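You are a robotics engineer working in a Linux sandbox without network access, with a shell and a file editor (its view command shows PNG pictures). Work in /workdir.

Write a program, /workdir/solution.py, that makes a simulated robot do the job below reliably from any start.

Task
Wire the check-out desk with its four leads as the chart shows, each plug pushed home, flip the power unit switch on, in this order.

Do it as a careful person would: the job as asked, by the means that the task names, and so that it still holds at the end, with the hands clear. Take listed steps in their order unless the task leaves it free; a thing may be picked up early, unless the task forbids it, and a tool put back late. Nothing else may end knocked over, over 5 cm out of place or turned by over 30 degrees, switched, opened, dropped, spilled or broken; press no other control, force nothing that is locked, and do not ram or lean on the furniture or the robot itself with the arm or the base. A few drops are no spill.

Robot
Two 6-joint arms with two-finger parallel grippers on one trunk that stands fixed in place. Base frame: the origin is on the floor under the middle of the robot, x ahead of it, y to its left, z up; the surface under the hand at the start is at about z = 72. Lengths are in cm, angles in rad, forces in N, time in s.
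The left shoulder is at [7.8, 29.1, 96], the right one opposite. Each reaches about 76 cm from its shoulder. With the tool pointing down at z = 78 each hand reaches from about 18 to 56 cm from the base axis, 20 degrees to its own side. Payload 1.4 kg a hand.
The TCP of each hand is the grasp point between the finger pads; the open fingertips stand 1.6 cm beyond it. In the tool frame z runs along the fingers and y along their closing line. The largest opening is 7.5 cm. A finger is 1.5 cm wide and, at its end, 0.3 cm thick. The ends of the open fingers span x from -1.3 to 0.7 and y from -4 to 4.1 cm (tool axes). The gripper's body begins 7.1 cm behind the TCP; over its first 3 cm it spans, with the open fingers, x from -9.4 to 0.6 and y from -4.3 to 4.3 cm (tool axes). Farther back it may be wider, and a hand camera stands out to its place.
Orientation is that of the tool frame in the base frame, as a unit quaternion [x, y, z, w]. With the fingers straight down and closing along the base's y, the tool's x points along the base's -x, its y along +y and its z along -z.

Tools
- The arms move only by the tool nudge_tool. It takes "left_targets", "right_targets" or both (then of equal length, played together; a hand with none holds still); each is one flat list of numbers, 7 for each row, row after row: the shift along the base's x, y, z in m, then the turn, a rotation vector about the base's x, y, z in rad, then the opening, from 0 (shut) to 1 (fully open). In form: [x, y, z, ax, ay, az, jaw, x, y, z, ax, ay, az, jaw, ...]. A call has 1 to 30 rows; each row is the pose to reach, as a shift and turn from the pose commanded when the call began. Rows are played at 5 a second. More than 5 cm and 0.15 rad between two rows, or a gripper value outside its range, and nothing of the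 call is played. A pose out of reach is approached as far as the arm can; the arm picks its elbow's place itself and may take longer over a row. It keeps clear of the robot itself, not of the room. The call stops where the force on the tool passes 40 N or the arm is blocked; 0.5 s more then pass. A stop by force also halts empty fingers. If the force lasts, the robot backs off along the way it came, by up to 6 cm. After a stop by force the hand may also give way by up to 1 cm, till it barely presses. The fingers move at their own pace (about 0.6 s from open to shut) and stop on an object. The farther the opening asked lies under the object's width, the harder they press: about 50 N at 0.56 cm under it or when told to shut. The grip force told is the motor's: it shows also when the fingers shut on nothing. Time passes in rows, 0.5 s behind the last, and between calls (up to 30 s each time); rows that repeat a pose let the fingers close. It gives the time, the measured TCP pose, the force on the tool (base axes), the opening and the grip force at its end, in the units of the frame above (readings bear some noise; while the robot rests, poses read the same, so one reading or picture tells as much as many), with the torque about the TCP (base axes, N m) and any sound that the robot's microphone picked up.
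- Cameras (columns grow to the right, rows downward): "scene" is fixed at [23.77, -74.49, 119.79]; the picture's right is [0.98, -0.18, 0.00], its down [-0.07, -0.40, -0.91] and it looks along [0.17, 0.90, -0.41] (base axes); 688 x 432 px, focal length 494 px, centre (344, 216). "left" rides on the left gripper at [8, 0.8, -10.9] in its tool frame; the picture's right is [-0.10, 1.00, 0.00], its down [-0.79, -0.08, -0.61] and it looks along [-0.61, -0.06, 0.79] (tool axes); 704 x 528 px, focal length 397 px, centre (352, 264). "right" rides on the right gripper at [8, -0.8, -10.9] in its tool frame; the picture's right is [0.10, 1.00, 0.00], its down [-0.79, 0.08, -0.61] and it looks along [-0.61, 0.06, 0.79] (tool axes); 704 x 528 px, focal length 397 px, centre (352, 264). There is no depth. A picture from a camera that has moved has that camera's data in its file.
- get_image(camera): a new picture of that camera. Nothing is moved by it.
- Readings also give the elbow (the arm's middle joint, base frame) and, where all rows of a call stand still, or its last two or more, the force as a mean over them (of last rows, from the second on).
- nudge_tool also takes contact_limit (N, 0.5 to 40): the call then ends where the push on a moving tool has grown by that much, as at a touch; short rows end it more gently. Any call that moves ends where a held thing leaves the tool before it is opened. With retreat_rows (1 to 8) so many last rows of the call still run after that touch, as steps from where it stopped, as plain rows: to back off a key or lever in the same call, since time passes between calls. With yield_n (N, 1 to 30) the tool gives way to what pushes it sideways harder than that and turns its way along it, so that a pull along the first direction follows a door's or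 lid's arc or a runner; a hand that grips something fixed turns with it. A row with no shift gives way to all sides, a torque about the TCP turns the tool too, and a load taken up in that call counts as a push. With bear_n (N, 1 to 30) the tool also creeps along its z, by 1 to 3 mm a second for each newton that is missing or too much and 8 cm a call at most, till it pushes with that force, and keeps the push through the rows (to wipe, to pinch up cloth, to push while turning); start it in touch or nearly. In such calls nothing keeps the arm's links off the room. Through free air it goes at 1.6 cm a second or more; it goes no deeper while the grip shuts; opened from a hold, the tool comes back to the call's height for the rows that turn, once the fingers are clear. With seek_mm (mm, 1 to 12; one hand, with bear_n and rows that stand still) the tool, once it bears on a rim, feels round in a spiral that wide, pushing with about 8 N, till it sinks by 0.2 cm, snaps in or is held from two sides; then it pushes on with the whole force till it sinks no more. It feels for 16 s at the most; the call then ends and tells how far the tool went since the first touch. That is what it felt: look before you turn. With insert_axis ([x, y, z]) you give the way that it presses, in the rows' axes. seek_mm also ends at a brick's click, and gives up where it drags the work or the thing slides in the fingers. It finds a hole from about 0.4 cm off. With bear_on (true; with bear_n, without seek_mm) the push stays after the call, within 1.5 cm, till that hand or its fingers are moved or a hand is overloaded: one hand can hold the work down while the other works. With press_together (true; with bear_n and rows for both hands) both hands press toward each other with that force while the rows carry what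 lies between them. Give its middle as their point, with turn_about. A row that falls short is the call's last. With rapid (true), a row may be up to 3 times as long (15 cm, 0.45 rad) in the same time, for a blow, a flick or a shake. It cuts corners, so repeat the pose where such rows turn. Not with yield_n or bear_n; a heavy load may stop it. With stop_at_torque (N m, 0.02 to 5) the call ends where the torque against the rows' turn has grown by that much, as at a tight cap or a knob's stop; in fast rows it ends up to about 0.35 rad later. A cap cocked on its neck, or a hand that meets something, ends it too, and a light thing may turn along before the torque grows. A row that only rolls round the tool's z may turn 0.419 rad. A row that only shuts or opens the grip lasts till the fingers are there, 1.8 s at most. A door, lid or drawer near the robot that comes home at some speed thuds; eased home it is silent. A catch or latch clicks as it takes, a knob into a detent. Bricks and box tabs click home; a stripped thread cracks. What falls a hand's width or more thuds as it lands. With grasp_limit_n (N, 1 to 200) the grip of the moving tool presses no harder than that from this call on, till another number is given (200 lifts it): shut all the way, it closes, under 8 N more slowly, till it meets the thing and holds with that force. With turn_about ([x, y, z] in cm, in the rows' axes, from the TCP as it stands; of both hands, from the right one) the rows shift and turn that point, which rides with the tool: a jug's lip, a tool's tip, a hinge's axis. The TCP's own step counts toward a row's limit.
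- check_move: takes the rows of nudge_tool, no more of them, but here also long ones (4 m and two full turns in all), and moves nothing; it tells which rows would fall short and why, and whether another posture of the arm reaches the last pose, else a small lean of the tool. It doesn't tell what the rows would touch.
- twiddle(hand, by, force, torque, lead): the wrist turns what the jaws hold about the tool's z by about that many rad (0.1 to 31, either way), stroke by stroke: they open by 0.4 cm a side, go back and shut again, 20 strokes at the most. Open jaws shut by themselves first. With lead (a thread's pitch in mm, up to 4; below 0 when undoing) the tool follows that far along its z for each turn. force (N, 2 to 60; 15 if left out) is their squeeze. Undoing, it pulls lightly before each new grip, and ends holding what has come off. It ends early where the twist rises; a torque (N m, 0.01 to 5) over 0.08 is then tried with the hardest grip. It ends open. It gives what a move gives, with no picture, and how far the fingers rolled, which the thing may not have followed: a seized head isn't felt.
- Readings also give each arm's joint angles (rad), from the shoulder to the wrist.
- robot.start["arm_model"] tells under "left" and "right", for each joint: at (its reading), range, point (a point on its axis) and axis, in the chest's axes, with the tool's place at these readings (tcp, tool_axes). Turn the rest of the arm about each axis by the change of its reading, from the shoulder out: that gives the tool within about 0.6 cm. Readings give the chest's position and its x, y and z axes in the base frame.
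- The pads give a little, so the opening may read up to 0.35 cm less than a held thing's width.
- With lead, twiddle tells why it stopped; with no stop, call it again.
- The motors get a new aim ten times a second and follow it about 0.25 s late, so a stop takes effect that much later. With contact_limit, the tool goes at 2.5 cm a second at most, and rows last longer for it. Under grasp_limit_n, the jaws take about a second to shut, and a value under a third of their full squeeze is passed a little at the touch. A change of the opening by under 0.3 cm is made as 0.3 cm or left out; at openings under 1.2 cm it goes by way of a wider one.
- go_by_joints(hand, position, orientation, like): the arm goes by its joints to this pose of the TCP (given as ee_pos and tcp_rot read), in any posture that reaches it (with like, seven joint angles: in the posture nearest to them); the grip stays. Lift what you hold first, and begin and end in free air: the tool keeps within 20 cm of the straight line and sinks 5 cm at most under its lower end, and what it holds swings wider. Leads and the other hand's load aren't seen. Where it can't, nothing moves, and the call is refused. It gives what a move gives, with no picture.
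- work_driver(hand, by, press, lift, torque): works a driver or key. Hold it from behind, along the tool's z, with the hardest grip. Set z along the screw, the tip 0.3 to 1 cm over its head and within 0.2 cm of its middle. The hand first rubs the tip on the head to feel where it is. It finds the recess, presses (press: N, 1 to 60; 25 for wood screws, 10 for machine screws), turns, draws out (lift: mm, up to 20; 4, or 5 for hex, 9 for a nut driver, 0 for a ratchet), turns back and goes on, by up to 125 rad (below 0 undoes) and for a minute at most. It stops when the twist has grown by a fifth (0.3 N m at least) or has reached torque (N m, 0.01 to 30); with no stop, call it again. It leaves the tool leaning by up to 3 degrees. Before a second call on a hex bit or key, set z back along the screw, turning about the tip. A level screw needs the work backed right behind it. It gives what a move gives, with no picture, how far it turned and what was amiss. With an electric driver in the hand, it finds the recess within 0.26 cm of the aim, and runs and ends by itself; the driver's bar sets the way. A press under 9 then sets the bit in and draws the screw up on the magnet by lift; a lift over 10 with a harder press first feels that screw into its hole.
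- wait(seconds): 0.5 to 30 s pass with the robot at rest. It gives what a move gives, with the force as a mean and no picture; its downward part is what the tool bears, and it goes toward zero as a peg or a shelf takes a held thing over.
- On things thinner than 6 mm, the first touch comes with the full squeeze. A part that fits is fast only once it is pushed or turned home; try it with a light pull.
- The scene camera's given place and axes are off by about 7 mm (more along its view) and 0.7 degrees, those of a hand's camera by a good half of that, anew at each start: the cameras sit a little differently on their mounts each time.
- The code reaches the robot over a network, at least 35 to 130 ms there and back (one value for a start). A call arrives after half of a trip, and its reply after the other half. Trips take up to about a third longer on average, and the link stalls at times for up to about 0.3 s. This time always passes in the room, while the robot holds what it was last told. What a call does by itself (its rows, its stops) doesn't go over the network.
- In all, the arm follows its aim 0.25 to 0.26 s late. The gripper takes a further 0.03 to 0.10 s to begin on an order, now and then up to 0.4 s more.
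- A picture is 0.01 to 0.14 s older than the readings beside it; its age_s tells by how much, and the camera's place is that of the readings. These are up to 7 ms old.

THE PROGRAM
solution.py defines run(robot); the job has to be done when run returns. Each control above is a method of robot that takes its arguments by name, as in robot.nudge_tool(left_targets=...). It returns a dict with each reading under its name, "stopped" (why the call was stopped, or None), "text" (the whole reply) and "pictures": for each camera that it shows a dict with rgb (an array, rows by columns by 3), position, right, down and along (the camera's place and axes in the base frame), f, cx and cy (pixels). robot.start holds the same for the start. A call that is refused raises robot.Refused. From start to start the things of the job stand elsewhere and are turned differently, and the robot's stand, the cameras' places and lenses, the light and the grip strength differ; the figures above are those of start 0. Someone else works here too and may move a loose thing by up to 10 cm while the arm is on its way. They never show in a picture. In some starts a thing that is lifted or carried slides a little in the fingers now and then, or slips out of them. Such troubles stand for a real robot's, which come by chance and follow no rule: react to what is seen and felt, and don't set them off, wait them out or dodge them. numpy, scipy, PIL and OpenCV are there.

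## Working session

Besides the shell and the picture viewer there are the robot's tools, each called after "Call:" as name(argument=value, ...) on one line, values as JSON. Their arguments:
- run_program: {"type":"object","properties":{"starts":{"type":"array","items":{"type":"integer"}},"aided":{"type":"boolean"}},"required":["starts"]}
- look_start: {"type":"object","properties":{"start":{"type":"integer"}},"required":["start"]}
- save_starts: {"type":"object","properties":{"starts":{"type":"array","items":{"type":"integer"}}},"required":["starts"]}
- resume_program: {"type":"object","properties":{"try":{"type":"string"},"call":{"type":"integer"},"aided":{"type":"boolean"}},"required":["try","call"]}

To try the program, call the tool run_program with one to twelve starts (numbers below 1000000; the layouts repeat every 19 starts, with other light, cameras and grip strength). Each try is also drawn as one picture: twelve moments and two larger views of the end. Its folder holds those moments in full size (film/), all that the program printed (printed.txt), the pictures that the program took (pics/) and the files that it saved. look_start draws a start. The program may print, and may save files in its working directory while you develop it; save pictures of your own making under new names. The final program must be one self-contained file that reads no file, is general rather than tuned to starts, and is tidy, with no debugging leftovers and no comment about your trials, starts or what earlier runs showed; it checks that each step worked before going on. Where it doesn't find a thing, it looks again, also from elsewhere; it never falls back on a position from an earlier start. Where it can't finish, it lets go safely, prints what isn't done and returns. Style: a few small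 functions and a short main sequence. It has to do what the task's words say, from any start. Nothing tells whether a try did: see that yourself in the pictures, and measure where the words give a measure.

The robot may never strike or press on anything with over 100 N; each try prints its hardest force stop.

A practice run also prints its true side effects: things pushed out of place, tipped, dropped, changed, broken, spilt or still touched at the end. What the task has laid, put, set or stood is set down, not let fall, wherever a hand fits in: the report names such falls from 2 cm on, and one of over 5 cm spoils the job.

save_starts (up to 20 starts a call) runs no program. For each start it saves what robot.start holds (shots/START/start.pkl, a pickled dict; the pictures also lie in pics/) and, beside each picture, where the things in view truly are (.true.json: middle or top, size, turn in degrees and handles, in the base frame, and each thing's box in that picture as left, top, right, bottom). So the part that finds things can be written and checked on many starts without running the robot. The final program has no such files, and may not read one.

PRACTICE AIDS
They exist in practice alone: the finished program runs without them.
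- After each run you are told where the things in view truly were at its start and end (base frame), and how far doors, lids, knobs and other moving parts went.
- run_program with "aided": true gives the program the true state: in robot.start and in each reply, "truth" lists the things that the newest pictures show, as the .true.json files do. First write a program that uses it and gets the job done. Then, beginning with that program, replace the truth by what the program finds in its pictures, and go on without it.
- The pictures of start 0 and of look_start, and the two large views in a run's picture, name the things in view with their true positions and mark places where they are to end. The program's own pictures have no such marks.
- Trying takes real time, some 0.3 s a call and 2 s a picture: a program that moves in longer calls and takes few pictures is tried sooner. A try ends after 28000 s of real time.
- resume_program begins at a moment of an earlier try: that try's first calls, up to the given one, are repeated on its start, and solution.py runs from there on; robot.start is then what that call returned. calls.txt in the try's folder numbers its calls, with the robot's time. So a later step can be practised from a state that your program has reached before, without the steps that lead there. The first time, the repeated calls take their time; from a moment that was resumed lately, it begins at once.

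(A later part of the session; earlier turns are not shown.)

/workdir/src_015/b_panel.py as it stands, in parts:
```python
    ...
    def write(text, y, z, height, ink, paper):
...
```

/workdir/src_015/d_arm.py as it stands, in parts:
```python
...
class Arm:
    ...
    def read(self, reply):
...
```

Call:
run_program(starts=[30,33,34,35])

```text
start 30: the program ran to its end; ended at 846 s after 837 calls; force stops 0; side effects: none; picture: runs/016_start30/film.png
truly, at the start (base frame, cm): grey lead middle [25.3, -13.4, 72.2]; grey plug middle [39.3, 2.8, 72.6], turned -93.0 degrees; grey plug middle [37.3, -31.1, 72.6], turned -93.0 degrees; blue lead middle [35.5, 32.7, 72.3]; blue plug middle [45.0, 40.8, 72.6], turned -97.0 degrees; blue plug middle [42.8, 22.4, 72.6], turned -97.0 degrees; yellow lead middle [33.9, -17.4, 72.3]; yellow plug middle [40.0, -6.4, 72.7], turned -75.0 degrees; yellow plug middle [44.7, -23.8, 72.7], turned -75.0 degrees; black lead middle [24.5, 33.0, 72.2]; black plug middle [42.2, 45.5, 72.6], turned -108.0 degrees; black plug middle [31.7, 12.6, 72.6], turned -108.0 degrees; power unit switch middle [53.5, -27.5, 78.3], turned to -14.0 degrees (shut -14.0, open 14.0)
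truly, at the end (base frame, cm): grey lead middle [34.6, 28.0, 72.9]; grey plug middle [47.8, 44.5, 74.9], turned -90.0 degrees; grey plug middle [47.8, 12.8, 74.9], turned -90.0 degrees; blue lead middle [38.8, 25.2, 73.4]; blue plug middle [47.8, 31.8, 75.0], turned -90.0 degrees; blue plug middle [47.8, 18.4, 75.0], turned -90.0 degrees; yellow lead middle [38.8, -4.3, 73.4]; yellow plug middle [48.0, 1.6, 75.0], turned -90.0 degrees; yellow plug middle [48.0, -10.2, 75.0], turned -90.0 degrees; black lead middle [34.9, -9.1, 73.0]; black plug middle [47.9, 7.2, 75.0], turned -90.0 degrees; black plug middle [47.9, -27.5, 75.0], turned -90.0 degrees; power unit switch middle [53.5, -27.5, 78.3], turned to 14.0 degrees (shut -14.0, open 14.0); return carton middle [21.7, -51.5, 73.8], turned -90.0 degrees
truly, parts that move: power unit switch turns from -14 (shut) to 14 (open) degrees: -14 at the start, -14 to 14 on the way, 14 at the end
PRINTER USB: the fingers do not hold the blue plug.
TERMINAL NET: the fingers do not hold the yellow plug.
TERMINAL NET: the fingers do not hold the yellow plug.
The desk is wired and switched on.

start 33: the program ran to its end; ended at 902 s after 980 calls; force stops 0; side effects: none; picture: runs/016_start33/film.png
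truly, at the start (base frame, cm): grey lead middle [21.3, -13.9, 72.2]; grey plug middle [33.1, 4.0, 72.6], turned -86.0 degrees; grey plug middle [35.4, -30.0, 72.6], turned -86.0 degrees; blue lead middle [18.6, 23.0, 72.3]; blue plug middle [29.8, 17.2, 72.6], turned -70.0 degrees; yellow lead middle [27.0, -14.7, 72.3]; yellow plug middle [34.3, -4.6, 72.7], turned -82.0 degrees; yellow plug middle [36.9, -22.4, 72.7], turned -82.0 degrees; black lead middle [15.7, 21.6, 71.9]; black plug middle [24.3, 41.4, 72.6], turned -77.0 degrees; black plug middle [32.4, 7.8, 72.6], turned -76.0 degrees; power unit switch middle [48.5, -27.5, 78.3], turned to -14.0 degrees (shut -14.0, open 14.0)
truly, at the end (base frame, cm): grey lead middle [29.7, 27.8, 72.9]; grey plug middle [42.8, 12.8, 74.9], turned -90.0 degrees; blue plug middle [42.8, 31.8, 75.0], turned -90.0 degrees; blue plug middle [42.8, 18.4, 75.0], turned -90.0 degrees; yellow lead middle [33.8, -4.3, 73.4]; yellow plug middle [43.0, 1.6, 75.0], turned -90.0 degrees; yellow plug middle [43.0, -10.2, 75.0], turned -90.0 degrees; black lead middle [30.1, -8.8, 72.9]; black plug middle [42.9, 7.2, 75.0], turned -89.0 degrees; black plug middle [42.9, -27.5, 75.0], turned -90.0 degrees; power unit switch middle [48.5, -27.5, 78.3], turned to 14.0 degrees (shut -14.0, open 14.0); return carton middle [16.7, -51.5, 73.8], turned -90.0 degrees
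truly, parts that move: power unit switch turns from -14 (shut) to 14 (open) degrees: -14 at the start, -14 to 14 on the way, 14 at the end
PRINTER USB: the fingers do not hold the blue plug.
ROUTER LAN: the fingers do not hold the yellow plug.
POWER DC OUT: the fingers do not hold the black plug.
The desk is wired and switched on.

start 34: the program ran to its end; ended at 914 s after 988 calls; force stops 0; side effects: none; picture: runs/016_start34/film.png
truly, at the start (base frame, cm): grey lead middle [18.4, -18.4, 72.2]; grey plug middle [28.1, 0.7, 72.6], turned -80.0 degrees; grey plug middle [34.2, -32.8, 72.6], turned -80.0 degrees; blue lead middle [24.7, 28.2, 72.3]; blue plug middle [37.1, 30.5, 72.6], turned -127.0 degrees; blue plug middle [26.0, 15.6, 72.6], turned -129.0 degrees; yellow lead middle [23.5, -21.1, 72.3]; yellow plug middle [30.4, -10.7, 72.7], turned -79.0 degrees; yellow plug middle [33.7, -28.4, 72.7], turned -79.0 degrees; black lead middle [27.2, 26.2, 72.3]; black plug middle [40.3, 43.2, 72.6], turned -91.0 degrees; black plug middle [39.9, 8.7, 72.6], turned -91.0 degrees; power unit switch middle [48.5, -32.5, 78.3], turned to -14.0 degrees (shut -14.0, open 14.0)
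truly, at the end (base frame, cm): grey lead middle [29.6, 22.7, 72.9]; grey plug middle [42.8, 39.5, 75.0], turned -90.0 degrees; grey plug middle [42.8, 7.8, 74.9], turned -90.0 degrees; blue lead middle [34.5, 17.9, 74.2]; blue plug middle [42.8, 26.8, 75.0], turned -90.0 degrees; blue plug middle [42.8, 13.4, 75.0], turned -90.0 degrees; yellow lead middle [33.9, -9.3, 73.3]; yellow plug middle [43.0, -3.4, 75.0], turned -90.0 degrees; yellow plug middle [43.0, -15.2, 75.0], turned -90.0 degrees; black lead middle [35.5, -7.9, 74.1]; black plug middle [42.9, 2.2, 75.0], turned -90.0 degrees; black plug middle [42.9, -32.5, 75.0], turned -91.0 degrees; power unit switch middle [48.5, -32.5, 78.3], turned to 13.9 degrees (shut -14.0, open 14.0); return carton middle [16.7, -56.5, 73.8], turned -90.0 degrees
truly, parts that move: power unit switch turns from -14 (shut) to 14 (open) degrees: -14 at the start, -14 to 13.9 on the way, 13.9 at the end
TERMINAL NET: the fingers do not hold the yellow plug.
TERMINAL NET: the fingers have come down on something.
TERMINAL SCAN: the fingers do not hold the grey plug.
The desk is wired and switched on.

start 35: the program ran to its end; ended at 943 s after 899 calls; force stops 0; side effects: none; picture: runs/016_start35/film.png
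truly, at the start (base frame, cm): grey lead middle [29.6, -14.2, 72.2]; grey plug middle [42.7, 2.7, 72.6], turned -91.0 degrees; grey plug middle [42.4, -31.3, 72.6], turned -91.0 degrees; blue lead middle [33.0, 31.5, 72.3]; blue plug middle [43.6, 38.2, 72.6], turned -105.0 degrees; blue plug middle [38.8, 20.4, 72.6], turned -105.0 degrees; yellow lead middle [33.6, -16.9, 72.3]; yellow plug middle [40.1, -6.2, 72.7], turned -77.0 degrees; yellow plug middle [44.1, -23.7, 72.7], turned -77.0 degrees; black lead middle [30.1, 28.7, 72.2]; black plug middle [43.4, 45.7, 72.6], turned -91.0 degrees; black plug middle [42.9, 11.2, 72.6], turned -91.0 degrees; power unit switch middle [53.5, -27.5, 78.3], turned to -14.0 degrees (shut -14.0, open 14.0)
truly, at the end (base frame, cm): grey lead middle [34.6, 28.0, 72.9]; grey plug middle [47.8, 12.8, 74.9], turned -90.0 degrees; blue lead middle [38.8, 25.2, 73.4]; blue plug middle [47.8, 18.4, 74.9], turned -90.0 degrees; yellow lead middle [38.8, -4.3, 73.4]; yellow plug middle [48.0, 1.6, 75.0], turned -90.0 degrees; yellow plug middle [48.1, -10.2, 75.0], turned -90.0 degrees; black lead middle [34.9, -9.1, 72.9]; black plug middle [47.9, 7.2, 74.9], turned -90.0 degrees; black plug middle [47.8, -27.5, 74.9], turned -90.0 degrees; power unit switch middle [53.5, -27.5, 78.3], turned to 14.0 degrees (shut -14.0, open 14.0); return carton middle [21.7, -51.5, 73.8], turned -90.0 degrees
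truly, parts that move: power unit switch turns from -14 (shut) to 14 (open) degrees: -14 at the start, -14 to 14 on the way, 14 at the end
SCANNER USB: the fingers do not hold the grey plug.
TERMINAL SCAN: the fingers do not hold the grey plug.
TERMINAL SCAN: the fingers do not hold the grey plug.
POWER DC OUT: the fingers do not hold the black plug.
The desk is wired and switched on.
```

```bash
cd /workdir && ./mk.sh e_grip.py f_job.py; python3 dev/sum.py 016 600 | sed 's/TROUBLE //g' | cut -c1-620
```

```text
== 016_start30 | snaps 8 surveys 3 | The desk is wired and switched on.
   PRINTER USB None :: #37 measure 0.83 [0.28 -0.02 0.04] [0.01 -0.54 0.27]  | #37 INJECT slip at [-8.32 26.16 1.63] | #37 the fingers do not hold the blue plug | #37 INJECT move [-8.27 21.72 -2.36] [-11.26 30.21 -2.36]
   NET None :: #92 INJECT slip at [-9.53 -16.37 1.52] | #92 the fingers do not hold the yellow plug | #99 INJECT slip at [-8.36 -8.38 1.7 ] | #99 the fingers do not hold the yellow plug | #106 INJECT slip at [-7.37 -9.33 -2.31]
   DC IN 15 :: #153 measure 0.34 [0.03 0. 0.02] [0.34 -0.31 0.54] 
   SCANNER USB 28 ::  INJECT move [-5. -2.8 -2.36] [-13.09 -6.73 -2.36] | #163 SURVEY gre 2.09 [-5.05 -2.66] -24; gre 1.87 [-4.99 -14.39] 10;
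   SCANNER USB None ::  INJECT move [-5. 28. -2.36] [-4. 20.89 -2.36]
   POWER DC OUT -14.3 ::  INJECT move [-5. 3.4 -2.37] [-11.78 -2.51 -2.37]
== 016_start33 | snaps 8 surveys 2 | The desk is wired and switched on.
   PRINTER USB None :: #63 INJECT slip at [-12.94 21.58 -2.4 ] | #73 INJECT slip at [-7.58 21.91 1.54] | #73 the fingers do not hold the blue plug
   ROUTER LAN None :: #141 INJECT slip at [-8.16 -23.83 1.58] | #141 the fingers do not hold the yellow plug | #141 INJECT move [-8.42 -20.06 -2.29] [-8.17 -29.06 -2.29]
   DC IN 15 :: #182 measure 0.32 [-0.24 -0.01 0.03] [0.86 0.21 -0.1 ] 
   POWER DC OUT -14.3 ::  INJECT move [-5. 3.4 -2.37] [-4. 10.51 -2.37] | #230 INJECT slip at [-8.4 -6.83 1.64] | #230 the fingers do not hold the black plug
   DC IN None ::  INJECT move [-10.5 15. -2.37] [-13.14 6.4 -2.37]
   POWER DC OUT None ::  INJECT move [-5. -14.3 -2.37] [-5.21 -23.3 -2.37] | #290 measure 0.33 [0.14 0. 0. ] [-0.01 0.58 -0.06] 
== 016_start34 | snaps 8 surveys 4 | The desk is wired and switched on.
   PRINT None :: #39 pressed 12 [0.25 -0.07 -0.13] [0.7 1.3 -0.5]
   PRINTER USB None :: #51 measure 0.77 [0.21 -0.06 -0.01] [-0.17 0.47 -0.92] 
   SCANNER USB -2.8 :: #72 INJECT slip at [-16.33 -4.41 -2.36]
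   NET None :: #83 INJECT slip at [-14.42 -15.97 1.3 ] | #83 the fingers do not hold the yellow plug | #89 the fingers have come down on something | #99 INJECT move [-10.5 -8.4 -2.29] [-4.95 -15.49 -2.29] | #106 SURVEY yel 2.07 [-10.85 -32.11] -30; yel 1.78 [-10.45 -8.37] 4; | #123 pressed 12 [-0.03 -0.18 -0.43] [-0.5 1.7 0.7]
   SCAN -14.3 :: #167 INJECT slip at [-9.48 -33.9 2.08] | #167 the fingers do not hold the grey plug | #167 INJECT move [-9.61 -30.02 -2.36] [-9.36 -39.01 -2.36]
   DC IN 15 :: #184 measure 0.62 [0.22 -0.05 0.06] [0.2 -0.36 -0.07] 
   POWER DC OUT -14.3 :: #230 measure 0.25 [0.02 0.03 0. ] [-0.15 0.8 0.36] 
   DC IN None ::  INJECT move [-5. 15. -2.37] [-13.94 13.98 -2.37] | #261 SURVEY bla 2.00 [-4.54 14.97] -53; bla 1.87 [-4.71 -13.99] -27;
== 016_start35 | snaps 8 surveys 2 | The desk is wired and switched on.
   SCANNER USB -2.8 ::  INJECT move [-6.71 -7.31 -2.36] [-11.15 0.52 -2.36] | #72 INJECT slip at [-8.4 -5.11 1.65] | #72 the fingers do not hold the grey plug
   SCAN -14.3 :: #123 INJECT slip at [-8.54 -29.76 1.53] | #123 the fingers do not hold the grey plug | #123 INJECT move [-8.6 -25.64 -2.36] [-8.35 -34.64 -2.36]
   SCANNER USB None ::  INJECT move [-5. 28. -2.36] [-4. 34.65 -2.36]
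   SCAN None :: #199 INJECT slip at [-8.61 -1.58 1.4 ] | #199 the fingers do not hold the grey plug | #214 pressed 12 [0.02 0.19 -0.24] [0.2 1. -0.2] | #225 pressed 12 [0.01 0.17 -0.23] [0.2 1. -0. ] | #236 pressed 12 [0.01 0.16 -0.17] [0.5 1.5 -0.2]
   POWER DC OUT None ::  INJECT move [-5. -14.3 -2.37] [-4. -8.96 -2.37] | #272 INJECT slip at [-8.48 -26.03 1.58] | #272 the fingers do not hold the black plug | #279 measure 0.42 [0.21 0.06 0.01] [0.19 0.03 -0.25] 
```

```bash
cd /workdir && cp -r src src_016 && cat > mkfinal.sh <<'EOF'
#!/bin/bash
cd /workdir/src; cat a_head.py b_panel.py c_plug.py d_arm.py e_grip.py f_job.py | grep -v '# dbg$' | cat -s > /tmp/final_raw.py
python3 - <<'PY'
import re,ast,collections
s=open('/tmp/final_raw.py').read()
s=re.sub(r'\n\n(?=(def |class |# -----))','\n\n\n',s)
s=re.sub(r'(\n    [^\n]*\n)\n(?=[A-Z#])',r'\1\n\n',s)
s=re.sub(r'\n{4,}','\n\n\n',s).rstrip('\n')+'\n'
open('/workdir/final.py','w').write(s)
t=ast.parse(s)
words=collections.Counter(re.findall(r'\w+',s))
names={n.name for n in ast.walk(t) if isinstance(n,(ast.FunctionDef,ast.ClassDef))}|{n.id for n in ast.walk(t) if isinstance(n,ast.Name)}|{n.attr for n in ast.walk(t) if isinstance(n,ast.Attribute) and isinstance(n.ctx,ast.Store)}|{a.arg for a in ast.walk(t) if isinstance(a,ast.arg)}
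import builtins
print('once:',[n for n in names if words[n]==1 and not hasattr(builtins,n)])
print('lines',s.count('\n'),'long',[(i+1,len(l)) for i,l in enumerate(s.split('\n')) if len(l)>100])
print('long functions',[(n.name,n.end_lineno-n.lineno+1) for n in ast.walk(t) if isinstance(n,ast.FunctionDef) and n.end_lineno-n.lineno>22])
PY
EOF
chmod +x mkfinal.sh; ./mkfinal.sh; awk '/handling a plug/{p=1} p' final.py
```

```text
once: ['run']
lines 1321 long [(185, 101), (227, 101), (389, 104), (904, 101), (941, 104), (949, 104), (1020, 104), (1086, 102), (1088, 101), (1101, 103), (1104, 105), (1113, 103), (1137, 103), (1150, 106), (1289, 110), (1321, 102)]
long functions [('draw_panels', 41), ('tug', 27)]
# ---------------------------------------------------------------- handling a plug

LEVEL = np.eye(3)
CARRY_HEIGHT = 1.6
LANE = -8.5
# force and rocking torque of the pushes that drive a plug home
PUSHES = [(22, 0), (24, .25), (26, .4), (30, 0)]
# where a tip tries again, in y and z, after it has missed its socket
SEARCH = [(0, 0), (0, 0), (0, .17), (0, -.17), (.17, 0), (-.17, 0)]


class Plug:
    """One end of a lead: its socket, and where it was last seen."""

    def __init__(self, colour, socket):
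        self.colour, self.socket, self.size = colour, socket, BODY[colour]
        self.seat = np.array([-self.size[0] / 2, SOCKETS[socket], 0])
        self.p, self.R = self.lying_at(-10, self.seat[1]), LEVEL
        self.snapped, self.home, self.setbacks = False, False, 0

    def seated(self):
        """Whether it sticks in its socket, home or not."""
        return self.p[2] > -1 and length(self.p - self.seat) < 1.2

    def lying_at(self, x, y):
        return np.array([x, y, DESK + self.size[2] / 2])


class Grip:
    """A way for an arm to hold a plug; hand is the tool's turn relative to the plug."""

    def __init__(self, arm, plug, hand, exact):
        self.arm, self.plug, self.hand, self.exact = arm, plug, hand, exact
        self.opening = plug.size[1] + 1.4 + 2 * abs(hand[0, 1])
        self.clamp(*self.grasp())
        self.taken, self.share = None, 0

    def grasp(self, away=0.):
        """The tool's pose round the plug, or away from it with the plug in clear view."""
        R = self.plug.R @ self.hand
        lean = abs(R[2, 1]) * (self.opening / 2 + .2)
        tip = self.plug.p - .7 * np.cross(R[:, 1], Z) + (.15 - self.plug.size[2] / 2 + lean) * Z
        return tip - R @ (FINGERTIP + away * np.array([.5, 0, .87])), R

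    def clamp(self, p, R):
        """Note how the plug sits between pads that close on it with the tool at this pose."""
        self.offset = R.T @ (self.plug.p - p) * [1, 0, 1]
        ahead = R.T @ self.plug.R[:, 0] * [1, 0, 1]
        ahead, side = ahead / length(ahead), Y * np.sign(self.hand[1, 1])
        self.axes = np.c_[ahead, side, np.cross(ahead, side)]

    def pose(self):
        p, R = self.arm.pose(self.offset)
        return p, R @ self.axes

    def tool_for(self, p, R=LEVEL):
        tool = R @ self.axes.T
        return p - tool @ self.offset, tool

    def route(self, place, R=LEVEL):
        """The tool's poses that carry the plug to above a place, behind the parked plugs."""
        x, y, _ = self.plug.p
        lane, lifted = min(LANE, place[0]), self.plug.R @ self.hand @ self.axes
        stops = [(x, y, lifted)]
        if abs(place[1] - y) > 4:
            stops += [(lane, y, lifted)] * int(x > lane + 1) + [(lane, place[1], R)]
        stops.append((min(place[0], -5), place[1], R))
        return [self.tool_for(np.array([x, y, CARRY_HEIGHT]), R) for x, y, R in stops]

    def check(self):
        if not -.35 < self.arm.gap - self.plug.size[1] < .15:
            raise Trouble(f'the fingers do not hold the {self.plug.colour} plug')

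    def go(self, p, R, stride, free=True):
        """Move the tool with the plug in it."""
        self.arm.go(p, R, stride=stride, free=free)
        self.check()

    def carry(self, place, R):
        """Follow the route in short steps; where a cord holds the hand back, go back along it."""
        trail, sag = [], self.arm.sag
        for end_p, end_R in self.route(place, R):
            start_p, start_R = self.arm.pose()
            count = int(length(end_p - start_p) / 4.2) + 1
            for part in np.arange(1, count + 1) / count:
                trail.append((start_p + part * (end_p - start_p),
                              turn(part * turn_of(end_R @ start_R.T)) @ start_R))
                self.go(*trail[-1], 2)
                if self.arm.strain(sag) > 3 + 1.5 * self.plug.setbacks:
                    self.arm.sag = sag
                    for pose in trail[-2::-1]:
                        self.go(*pose, 2)
                    raise Trouble(f'a cord holds the {self.plug.colour} plug back')

    def measure(self):
        """Look how the plug sits in the fingers."""
        view = self.arm.look()
        p, R, self.share = fit_plug(view, tones(view), self.plug.colour, *self.pose(),
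                                    (.2, .1, .04, .01, .02, .01), (6, 4, 2, 2))
        if self.share > .35:
            tool_p, tool_R = self.arm.pose()
            self.offset, self.axes = tool_R.T @ (p - tool_p), tool_R.T @ R
        p, R = self.pose()
        self.taken = view, view.pixels(p + R @ [-self.plug.size[0] / 2, 0, -.2])

    def check_hold(self):
        """Look whether the plug sits as it was measured, with the fingers clear of its front."""
        self.check()
        view = self.arm.look()
        leeway = self.plug.setbacks
        if (slide(*self.taken, view) > 4 + 3 * leeway or self.share < .15 - .1 * leeway
                or self.offset[0] > .45):
            raise Trouble(f'the {self.plug.colour} plug sits badly in the fingers')

    def take(self):
        """Close the fingers on the plug; after a setback, with one of them hard by its side."""
        p, R = self.grasp()
        p = p + (0, .45, -.45)[self.plug.setbacks % 3] * R[:, 1] * (not self.plug.seated())
        self.arm.descend(p, R, self.opening)
        self.arm.relax(0)
        self.check()
        self.arm.look()
        self.clamp(*self.arm.pose())
        self.measure()

    def release(self):
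        p, R = self.pose()
        self.plug.p, self.plug.R = p, turn(Z * heading_of(R))
        self.arm.leave(self.plug.size[1] + 1.2)

    def put_down(self, place, R=LEVEL):
        for height, stride in ((1.2, 1.5), (.4, .6), (0, .4)):
            self.arm.look()
            self.go(*self.tool_for(place + height * Z, R), stride, free=height > 0)
        self.release()
        self.plug.p, self.plug.R = place, R

    def point(self):
        """The end of the plug's tip, in the tool frame."""
        return self.offset + (self.plug.size[0] / 2 + TIP[self.plug.colour]) * self.axes[:, 0]

    def nose(self):
        return self.arm.pose(self.point())[0]

    def line_up(self, mouth):
        """Bring the tip just short of a place on the panel, in steps that all lead ahead.

        The wrist is set at the outset, such that the plug is straight when it is well in.
        """
        arm, point = self.arm, self.point()
        centre = mouth - length(point - self.offset) * X
        for _ in range(3):
            for gap in (1.9, 1.2):
                straight = arm.joints_for(*self.tool_for(centre + .6 * X))
                arm.drive(arm.shifted(straight, point, -(gap + .6) * X), stride=.8)
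                self.check_hold()
            for _ in range(10):
                way = mouth - self.nose()
                if way[0] < .27 and length(way[1:]) < .09 or way[0] < .1:
                    break
                arm.drive(arm.shifted(arm.q, point, [min(.3, way[0] / 2), *way[1:]]), stride=.15)
                arm.look()
            if length(way[1:]) < .13:
                return

    def press(self, mouth, force, wiggle=0):
        """Press the plug straight in, rocking it by a torque, and ease off."""
        way, depth = mouth - self.nose(), TIP[self.plug.colour]
        entry = [(at, 0) for at in np.arange(.1 - way[0], .1, .1)] + [(.2, .7), (.3, 1.5), (.5, 2.5)]
        steps = [(at, push) for at, push in entry if at + way[0] > 0]
        steps += [(depth, push) for push in np.arange(4, force, 3)]
        rocking = (Z, Z, -Z, -Z, Y, Y, -Y, -Y, 0 * Y) if wiggle else [Y] * 3
        steps += [(depth, force, wiggle * axis) for axis in rocking]
        steps += [(depth, push) for push in (*np.arange(force - 5, 3, -5), 2)]
        reply = self.arm.send([self.arm.pushing(self.point(), way + at * X, *load)
                               for at, *load in steps], stride=3)
        self.plug.snapped |= 'snap' in str(reply.get('heard'))
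        self.check()
        self.arm.look()

    def withdraw(self):
        """Draw the tip straight back, clear of the panel."""
        p, R = self.arm.pose()
        for way in (1, 2, 3.5, 5):
            if self.nose()[0] > -.6:
                self.go(p - (max(self.nose()[0], 0) + way) * X, R, 1, free=False)

    def insert(self):
        """Find the socket with the tip, and push the plug home."""
        socket = self.plug.seat * Y
        self.plug.snapped = False
        for y, z in SEARCH:
            self.line_up(socket + (0, y, z))
            self.press(socket + (0, y, z), 12)
            self.push_home()
            if self.plug.snapped or self.nose()[0] > .55:
                return
            if self.nose()[0] > .3:
                raise Trouble(f'the plug jams in {self.plug.socket}')
            sight = self.offset - self.arm.eye
            self.offset = self.offset - sight / (sight @ self.axes[:, 0]) * self.nose()[0] * .5
            self.withdraw()
        raise Trouble(f'the tip did not find {self.plug.socket}')

    def level(self):
        """Level a plug whose tip is in the socket yet seems off it, as it is pitched in the fingers."""
        lever, off = length(self.point() - self.offset), self.nose()[2] + .06
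        if .1 < abs(off) < .3:
            self.axes = self.axes @ turn(Y * off / lever)
            self.go(*self.tool_for(self.nose() - lever * X), .3, free=False)
            self.arm.look()

    def push_home(self):
        """Push a plug whose tip has entered, ever harder, until it snaps in or is at its full depth."""
        for force, wiggle in PUSHES:
            depth, _, height = self.nose()
            if self.plug.snapped or depth < .16 or abs(height + .06) > .3:
                return
            if wiggle:
                self.level()
            self.press(self.nose() * (Y + Z), force, wiggle)
        self.plug.snapped |= bool(self.nose()[0] > TIP[self.plug.colour] - .05)


# ---------------------------------------------------------------- the job

CHART = {'grey': ('TERMINAL SCAN', 'SCANNER USB'), 'blue': ('TERMINAL PRINT', 'PRINTER USB'),
         'yellow': ('ROUTER LAN', 'TERMINAL NET'), 'black': ('POWER DC OUT', 'TERMINAL DC IN')}
HANDOVER = -14.3
HOVER = 5.2
# Each step takes the plug for a socket to a parking place at this y, or plugs it in (None).
# The long leads cross the desk end by end, so that no cord is pulled taut, covers a waiting
# plug or is hooked through another.
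STEPS = [('TERMINAL PRINT', None), ('PRINTER USB', None), ('POWER DC OUT', 3.4),
         ('SCANNER USB', -2.8), ('TERMINAL NET', None), ('ROUTER LAN', None),
         ('TERMINAL SCAN', HANDOVER), ('TERMINAL DC IN', 15), ('SCANNER USB', 28),
         ('TERMINAL SCAN', -.8), ('SCANNER USB', None), ('POWER DC OUT', HANDOVER),
         ('TERMINAL SCAN', None), ('TERMINAL DC IN', None), ('POWER DC OUT', None)]
REST = {'left': np.array([-11, 28, 14]), 'right': np.array([-11, -35, 14])}
SWEEP = {'left': (2, 13, 23, 33), 'right': (-8, -18, -28, -38)}
# degrees by which a hand may be turned round and tilted, leant off the window or the panels,
# and set askew to a plug
STANCES = [(0, 30), (0, 15), (0, 0), (0, -15), (0, -30), (0, 40), (180, 0), (180, 15), (180, 30)]
LEANS = [0 * X, 10 * X, 18 * X, -18 * Y]
SWERVES = [(0, 12, -12, 25, -25), (40, -40)]
CORD_GAP = 2.8
PATIENCE = 24
ROCKER = np.array([4.3, -37.5, 3.3])


class Job:
    def __init__(self, robot):
        self.arms = [Arm(robot, 'right'), Arm(robot, 'left')]
        self.plugs = {socket: Plug(colour, socket) for colour in CHART for socket in CHART[colour]}
        self.busy, self.grip, self.setbacks, self.switched_on = None, None, 0, False

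    def use(self, arm):
        """Send the other arm to its resting place."""
        if self.busy not in (arm, None):
            self.busy.go(REST[self.busy.side], hand_turn(15))
        self.busy = arm

    def find_desk(self):
        for arm, y in zip(self.arms, (-20, 20)):
            arm.desk = self.arms[0].desk
            for tilt, shift in ((20, 0), (10, -8), (20, 5), (0, -12)):
                arm.go(np.array([33, y + shift * np.sign(y), 91]) - arm.desk, hand_turn(tilt))
                if arm.find_desk():
                    break
            else:
                raise Trouble(f'the {arm.side} hand did not find the desk')
            arm.go(REST[arm.side], hand_turn(15))

    def sweep(self, arm, tilt, x, z, opening):
        """Views of the arm's half of the desk."""
        self.use(arm)
        views = []
        for y in SWEEP[arm.side]:
            arm.go(np.array([x - arm.desk[0], y, z]), hand_turn(tilt), opening)
            views.append(arm.look())
        return views

    def find_fingers(self):
        for arm in self.arms:
            if not any(arm.find_fingers(self.sweep(arm, tilt, 29, 11, FULL_GAP)) for tilt in (-5, -12)):
                raise Trouble(f'the {arm.side} camera did not find the fingertips')

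    def loose(self, colour):
        return [plug for plug in self.plugs.values() if plug.colour == colour and not plug.seated()]

    def identify(self, colour, sightings):
        """The best sighting of each loose plug of this colour, by where the plugs were last."""
        loose = self.loose(colour)
        best = distinct(sightings)[:len(loose)]
        order = min(itertools.permutations(loose, len(best)), key=lambda plugs: sum(
            length(plug.p - p) ** 2 for plug, (_, p, _) in zip(plugs, best)))
        return dict(zip(order, best))

    def survey(self, wanted):
        """Look over the desk for these plugs, and tell whether all were seen."""
        sightings, found = {plug.colour: [] for plug in wanted}, {}
        arms = sorted(self.arms, key=lambda arm: arm is not self.busy)
        for (tilt, x, z), arm in itertools.product(((-5, 29, 11), (-15, 26, 9), (5, 33, 7)), arms):
            views = self.sweep(arm, tilt, x, z, 0)
            for colour, seen in sightings.items():
                seen += [sighting for view in views for sighting in find_plugs(view, colour)]
            found = {plug: sighting for colour, seen in sightings.items()
                     for plug, sighting in self.identify(colour, seen).items()}
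            if all(plug in found and found[plug][0] > 1.6 for plug in wanted):
                break
        for plug, (_, p, R) in found.items():
            plug.p, plug.R = p, R
        return all(plug in found for plug in wanted)

    def hover(self, grip, away=HOVER):
        self.use(grip.arm)
        grip.arm.go(*grip.grasp(away), grip.opening)
        return grip.arm.look()

    def spot(self, grip):
        """Look for the plug from over its last place, and tell whether it was seen."""
        plug = grip.plug
        for away in (HOVER, HOVER, HOVER + 1.5):
            found = find_plugs(self.hover(grip, away), plug.colour)
            found = [(p, R) for _, p, R in found
                     if min(self.loose(plug.colour), key=lambda other: length(other.p - p)) is plug]
            if found:
                plug.p, plug.R = min(found, key=lambda pose: length(pose[0] - plug.p))
                return True
        return False

    def inspect(self, arm, plug):
        """Look whether the plug sticks in its socket, and how far it is from home."""
        self.use(arm)
        arm.go(plug.seat + (-2, 0, 7), hand_turn(25))
        view = arm.look()
        p, R, share = fit_plug(view, tones(view), plug.colour, plug.seat - .2 * X, LEVEL,
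                               (.5, .05, .05, .01, .03, .03), (9, 5, 3, 2))
        plug.snapped &= bool(share > .35 and p[0] > plug.seat[0] - .3)
        plug.home = plug.snapped
        if share > .35:
            plug.p, plug.R = p, R
        elif plug.seated():
            plug.p = plug.lying_at(-5, plug.seat[1])

    def arms_for(self, y):
        return self.arms[::-1] if y + self.arms[0].desk[1] > 0 else self.arms

    def grips(self, arm, plug):
        """The grips by which the arm can lift the plug, the one for plugging in first."""
        for (flip, tilt), swerves in [(stance, swerves) for swerves in SWERVES for stance in STANCES]:
            for lean, swerve in itertools.product(LEANS, swerves):
                hand = turn(plug.R.T @ np.radians(lean)) @ hand_turn(tilt, np.radians(flip + swerve))
                exact = (flip, tilt) == STANCES[0] and not any(lean) and abs(swerve) < 20
                grip = Grip(arm, plug, hand, exact)
                poses = (p, R), (low, _) = grip.grasp(HOVER), grip.grasp()
                if all(arm.fits(at, R, grip.opening) for at in (p + .7 * X, low)):
                    self.use(arm)
                    if arm.reaches(poses):
                        yield grip
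                    break

    def places(self, plug, y, reach=3):
        """Free places to lay the plug down on its way to y, the best first."""
        places = [plug.lying_at(x, at + shift) for at in (y, HANDOVER, min(plug.p[1], 30))
                  for shift in np.arange(reach, -reach - 1, -1.5) for x in (-5, -7.5, -10.5, -13, -16)]
        for other in self.plugs.values():
            room = (np.inf if other.seated() else 5, 3.6)
            places = [place for place in places if other is plug or any(abs(place - other.p)[:2] > room)]
        return sorted(places, key=lambda place: abs(place[1] - y) - place[0])

    def plan(self, plug, parking):
        """A grip, and the place and turn to which it takes the plug; None if there is none."""
        y = plug.seat[1] if parking is None else parking
        arms = self.arms_for((plug.p[1] + y) / 2)
        for arm in arms if parking is None else ():
            grip = next(self.grips(arm, plug), None)
            if grip and grip.exact and arm.reaches(grip.route(plug.seat) + [grip.tool_for(plug.seat)]):
                return grip, plug.seat, LEVEL
        grips = {}
        for R in LEVEL, turn(Z * heading_of(plug.R) / 2):
            for place, arm in itertools.product(self.places(plug, y), arms):
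                if length(place - plug.p) < 1.5 and length(turn_of(R.T @ plug.R)) < .2:
                    continue
                if arm not in grips:
                    grips[arm] = list(itertools.islice(self.grips(arm, plug), 3))
                for grip in grips[arm]:
                    poses = grip.route(place, R) + [grip.tool_for(place, R)]
                    if all(arm.fits(*pose) for pose in poses):
                        self.use(arm)
                        if arm.reaches(poses):
                            return grip, place, R
        return None

    def approach(self, plug, parking):
        """Bring a hand over the plug, wherever it has got to. Gives what plan gives."""
        for _ in range(5):
            plan, last_p, last_R = self.plan(plug, parking), plug.p, plug.R
            spotted = plan and self.spot(plan[0])
            if not (spotted or self.survey([plug])):
                return None
            if length(plug.p - last_p) < .8 and all(abs(turn_of(plug.R.T @ last_R)) < (.25, .25, .12)):
                if plan and not spotted:
                    self.hover(plan[0])
                return plan
        return None

    def tug(self, plug):
        """Draw a plug that is hidden or hemmed in into the open, by its cord."""
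        x, y = np.clip(plug.p[:2], (-14, -38), (-3, 33))
        arm = self.arms_for(y)[0]
        self.use(arm)
        arm.go(np.array([x - 3, y, 8]), hand_turn(0), 0)
        view = arm.look()
        lane = min((place[1] for place in self.places(plug, y, 6)), key=lambda at: abs(at - y), default=y)
        shift = np.array([-4.5 if x > -11 else 6, np.clip(lane - plug.p[1], -4, 4), 0])
        pieces = sorted(matches(view, tones(view), plug.colour, cord_pattern, .3),
                        key=lambda piece: abs(length(piece[1] - plug.p) - 4 - plug.setbacks))
        for (_, place, heading), tilt in itertools.product(pieces[:5], (20, 0, -20)):
            R = hand_turn(tilt, (heading + np.pi / 2) % np.pi - np.pi / 2)
            p = place - .2 * Z - R @ FINGERTIP
            pull = [(p + way, R) for way in (Z, Z + shift / 2, Z + shift, .4 * Z + shift)]
            if arm.reaches([(p + 4 * Z, R), (p, R), *pull]):
                arm.go(p + 4 * Z, R, CORD_GAP)
                arm.look()
                try:
                    arm.descend(p, R, CORD_GAP)
                    arm.relax(0)
                    for pose in pull:
                        arm.go(*pose, stride=1, free=False)
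                finally:
                    arm.leave(CORD_GAP)
                plug.p = plug.lying_at(*(plug.p + shift)[:2])
                return

    def push_again(self, plug):
        """Push a plug home that sticks in its socket."""
        arm = self.arms_for(plug.seat[1])[0]
        self.inspect(arm, plug)
        if plug.seated() and not plug.home:
            self.grip = Grip(arm, plug, hand_turn(30), True)
            self.hover(self.grip)
            self.grip.take()
            self.grip.push_home()
            self.finish()

    def finish(self):
        grip, self.grip = self.grip, None
        grip.release()
        self.inspect(grip.arm, grip.plug)

    def advance(self, plug, parking):
        """Take the plug as far toward its parking place or socket as one grip allows."""
        plan = self.approach(plug, parking)
        if plan is None:
            self.tug(plug)
            raise Trouble(f'the {plug.colour} plug was hidden or hemmed in')
        grip, place, R = plan
        self.grip = grip
        grip.take()
        grip.carry(place, R)
        if place is plug.seat:
            grip.insert()
            self.finish()
        else:
            grip.put_down(place, R)
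            self.grip = None

    def lay_aside(self, grip):
        """Put a held plug down at the nearest free place."""
        plug = grip.plug
        grip.withdraw()
        p, R = grip.pose()
        R = turn(Z * heading_of(R))
        for place in sorted(self.places(plug, p[1], 6), key=lambda place: length(place - p)):
            if grip.arm.fits(*grip.tool_for(place, R)):
                grip.go(*grip.tool_for(place + 2.8 * Z, R), 1)
                return grip.put_down(place, R)
        raise Trouble('there is no free place')

    def let_go(self):
        """Lay down what a hand holds, and lift the hand clear."""
        grip, self.grip = self.grip, None
        if grip is None or grip.taken is None:
            if self.busy and self.busy.pose()[0][2] < 4:
                self.busy.leave(grip.opening if grip else self.busy.opening)
            return
        depth, _, height = grip.nose()
        with contextlib.suppress(Trouble):
            grip.check()
            return self.lay_aside(grip)
        grip.release()
        grip.plug.p = grip.plug.lying_at(*grip.plug.p[:2])
        if depth > -.3 and abs(height) < 1:
            self.inspect(grip.arm, grip.plug)

    def step(self, plug, parking):
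        """Park the plug at this y, or with None plug it in."""
        plug.setbacks = 0
        parked = parking is not None and abs(plug.p[1] - parking) < 1.6 and plug.p[0] > -8
        for _ in range(10 if parking is None else 5):
            if plug.home or parked:
                return
            try:
                if plug.seated():
                    self.push_again(plug)
                else:
                    self.advance(plug, parking)
                    parked = parking is not None and abs(plug.p[1] - parking) < 3.1
            except Trouble as trouble:
                print(f'{plug.socket}: {trouble}.')
                with contextlib.suppress(Trouble):
                    self.let_go()
                plug.setbacks += 1
                self.setbacks += 1
                if self.setbacks > PATIENCE:
                    raise Trouble('too much has gone wrong') from trouble

    def unwired(self):
        return [plug for plug in self.plugs.values() if not plug.home]

    def wire(self):
        for socket, parking in STEPS:
            self.step(self.plugs[socket], parking)
        for _ in range(3):
            for plug in sorted(self.plugs.values(), key=lambda plug: -plug.seat[1]):
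                self.inspect(self.arms_for(plug.seat[1])[0], plug)
            if not self.unwired():
                return
            for plug in self.unwired():
                self.step(plug, None)
        raise Trouble('not every plug stays home')

    def rocker(self, arm):
        """Whether the rocker is on: then its face tilts away, and it looks shorter."""
        arm.go(ROCKER + (-6.3, 0, 10.5), hand_turn(30), 0)
        view = arm.look()
        rgb = view.flatten(view.picture['rgb'], ROCKER + (4, 2.5, 0), -Y / 20, -X / 20, (100, 150))
        red = rgb[..., 0] > 1.8 * rgb[..., 1:].max(-1) + 8
        rows = np.nonzero(red.sum(1) > 15)[0]
        if len(rows) < 40:
            raise Trouble('the switch is not to be seen')
        return np.ptp(rows) / 20 < 4.2

    def switch_on(self):
        arm, R = self.arms[0], hand_turn(42)
        self.use(arm)
        for ahead in (.7, .9, .5, None):
            self.switched_on = self.rocker(arm)
            if self.switched_on or ahead is None:
                return
            over = ROCKER + ahead * X - R @ FINGERTIP
            for height in (5, 2.2, 1.4, .9, .5, .1, -.4):
                if arm.go(over + height * Z, R, stride=2 if height > 2 else .5, free=height > 1).get('heard'):
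                    break
                arm.look()
            arm.go(over + 5 * Z, R, stride=1.5, free=False)


def distinct(sightings):
    """The best sighting of each plug, the best first."""
    kept = []
    for sighting in sorted(sightings, key=lambda sighting: -sighting[0]):
        if all(length(sighting[1] - other[1]) > 2.5 for other in kept):
            kept.append(sighting)
    return kept


def run(robot):
    job = Job(robot)
    try:
        job.find_desk()
        job.find_fingers()
        job.survey(job.unwired())
        job.wire()
        job.switch_on()
    except Trouble as trouble:
        print(f'Stopped: {trouble}.')
    try:
        job.let_go()
        job.use(None)
    except Trouble as trouble:
        print(f'A hand could not be cleared: {trouble}.')
    for plug in job.unwired():
        print(f'Not done: the {plug.colour} plug is not home in {plug.socket}.')
    print('The desk is wired and switched on.' if job.switched_on else 'Not done: the switch is off.')
```

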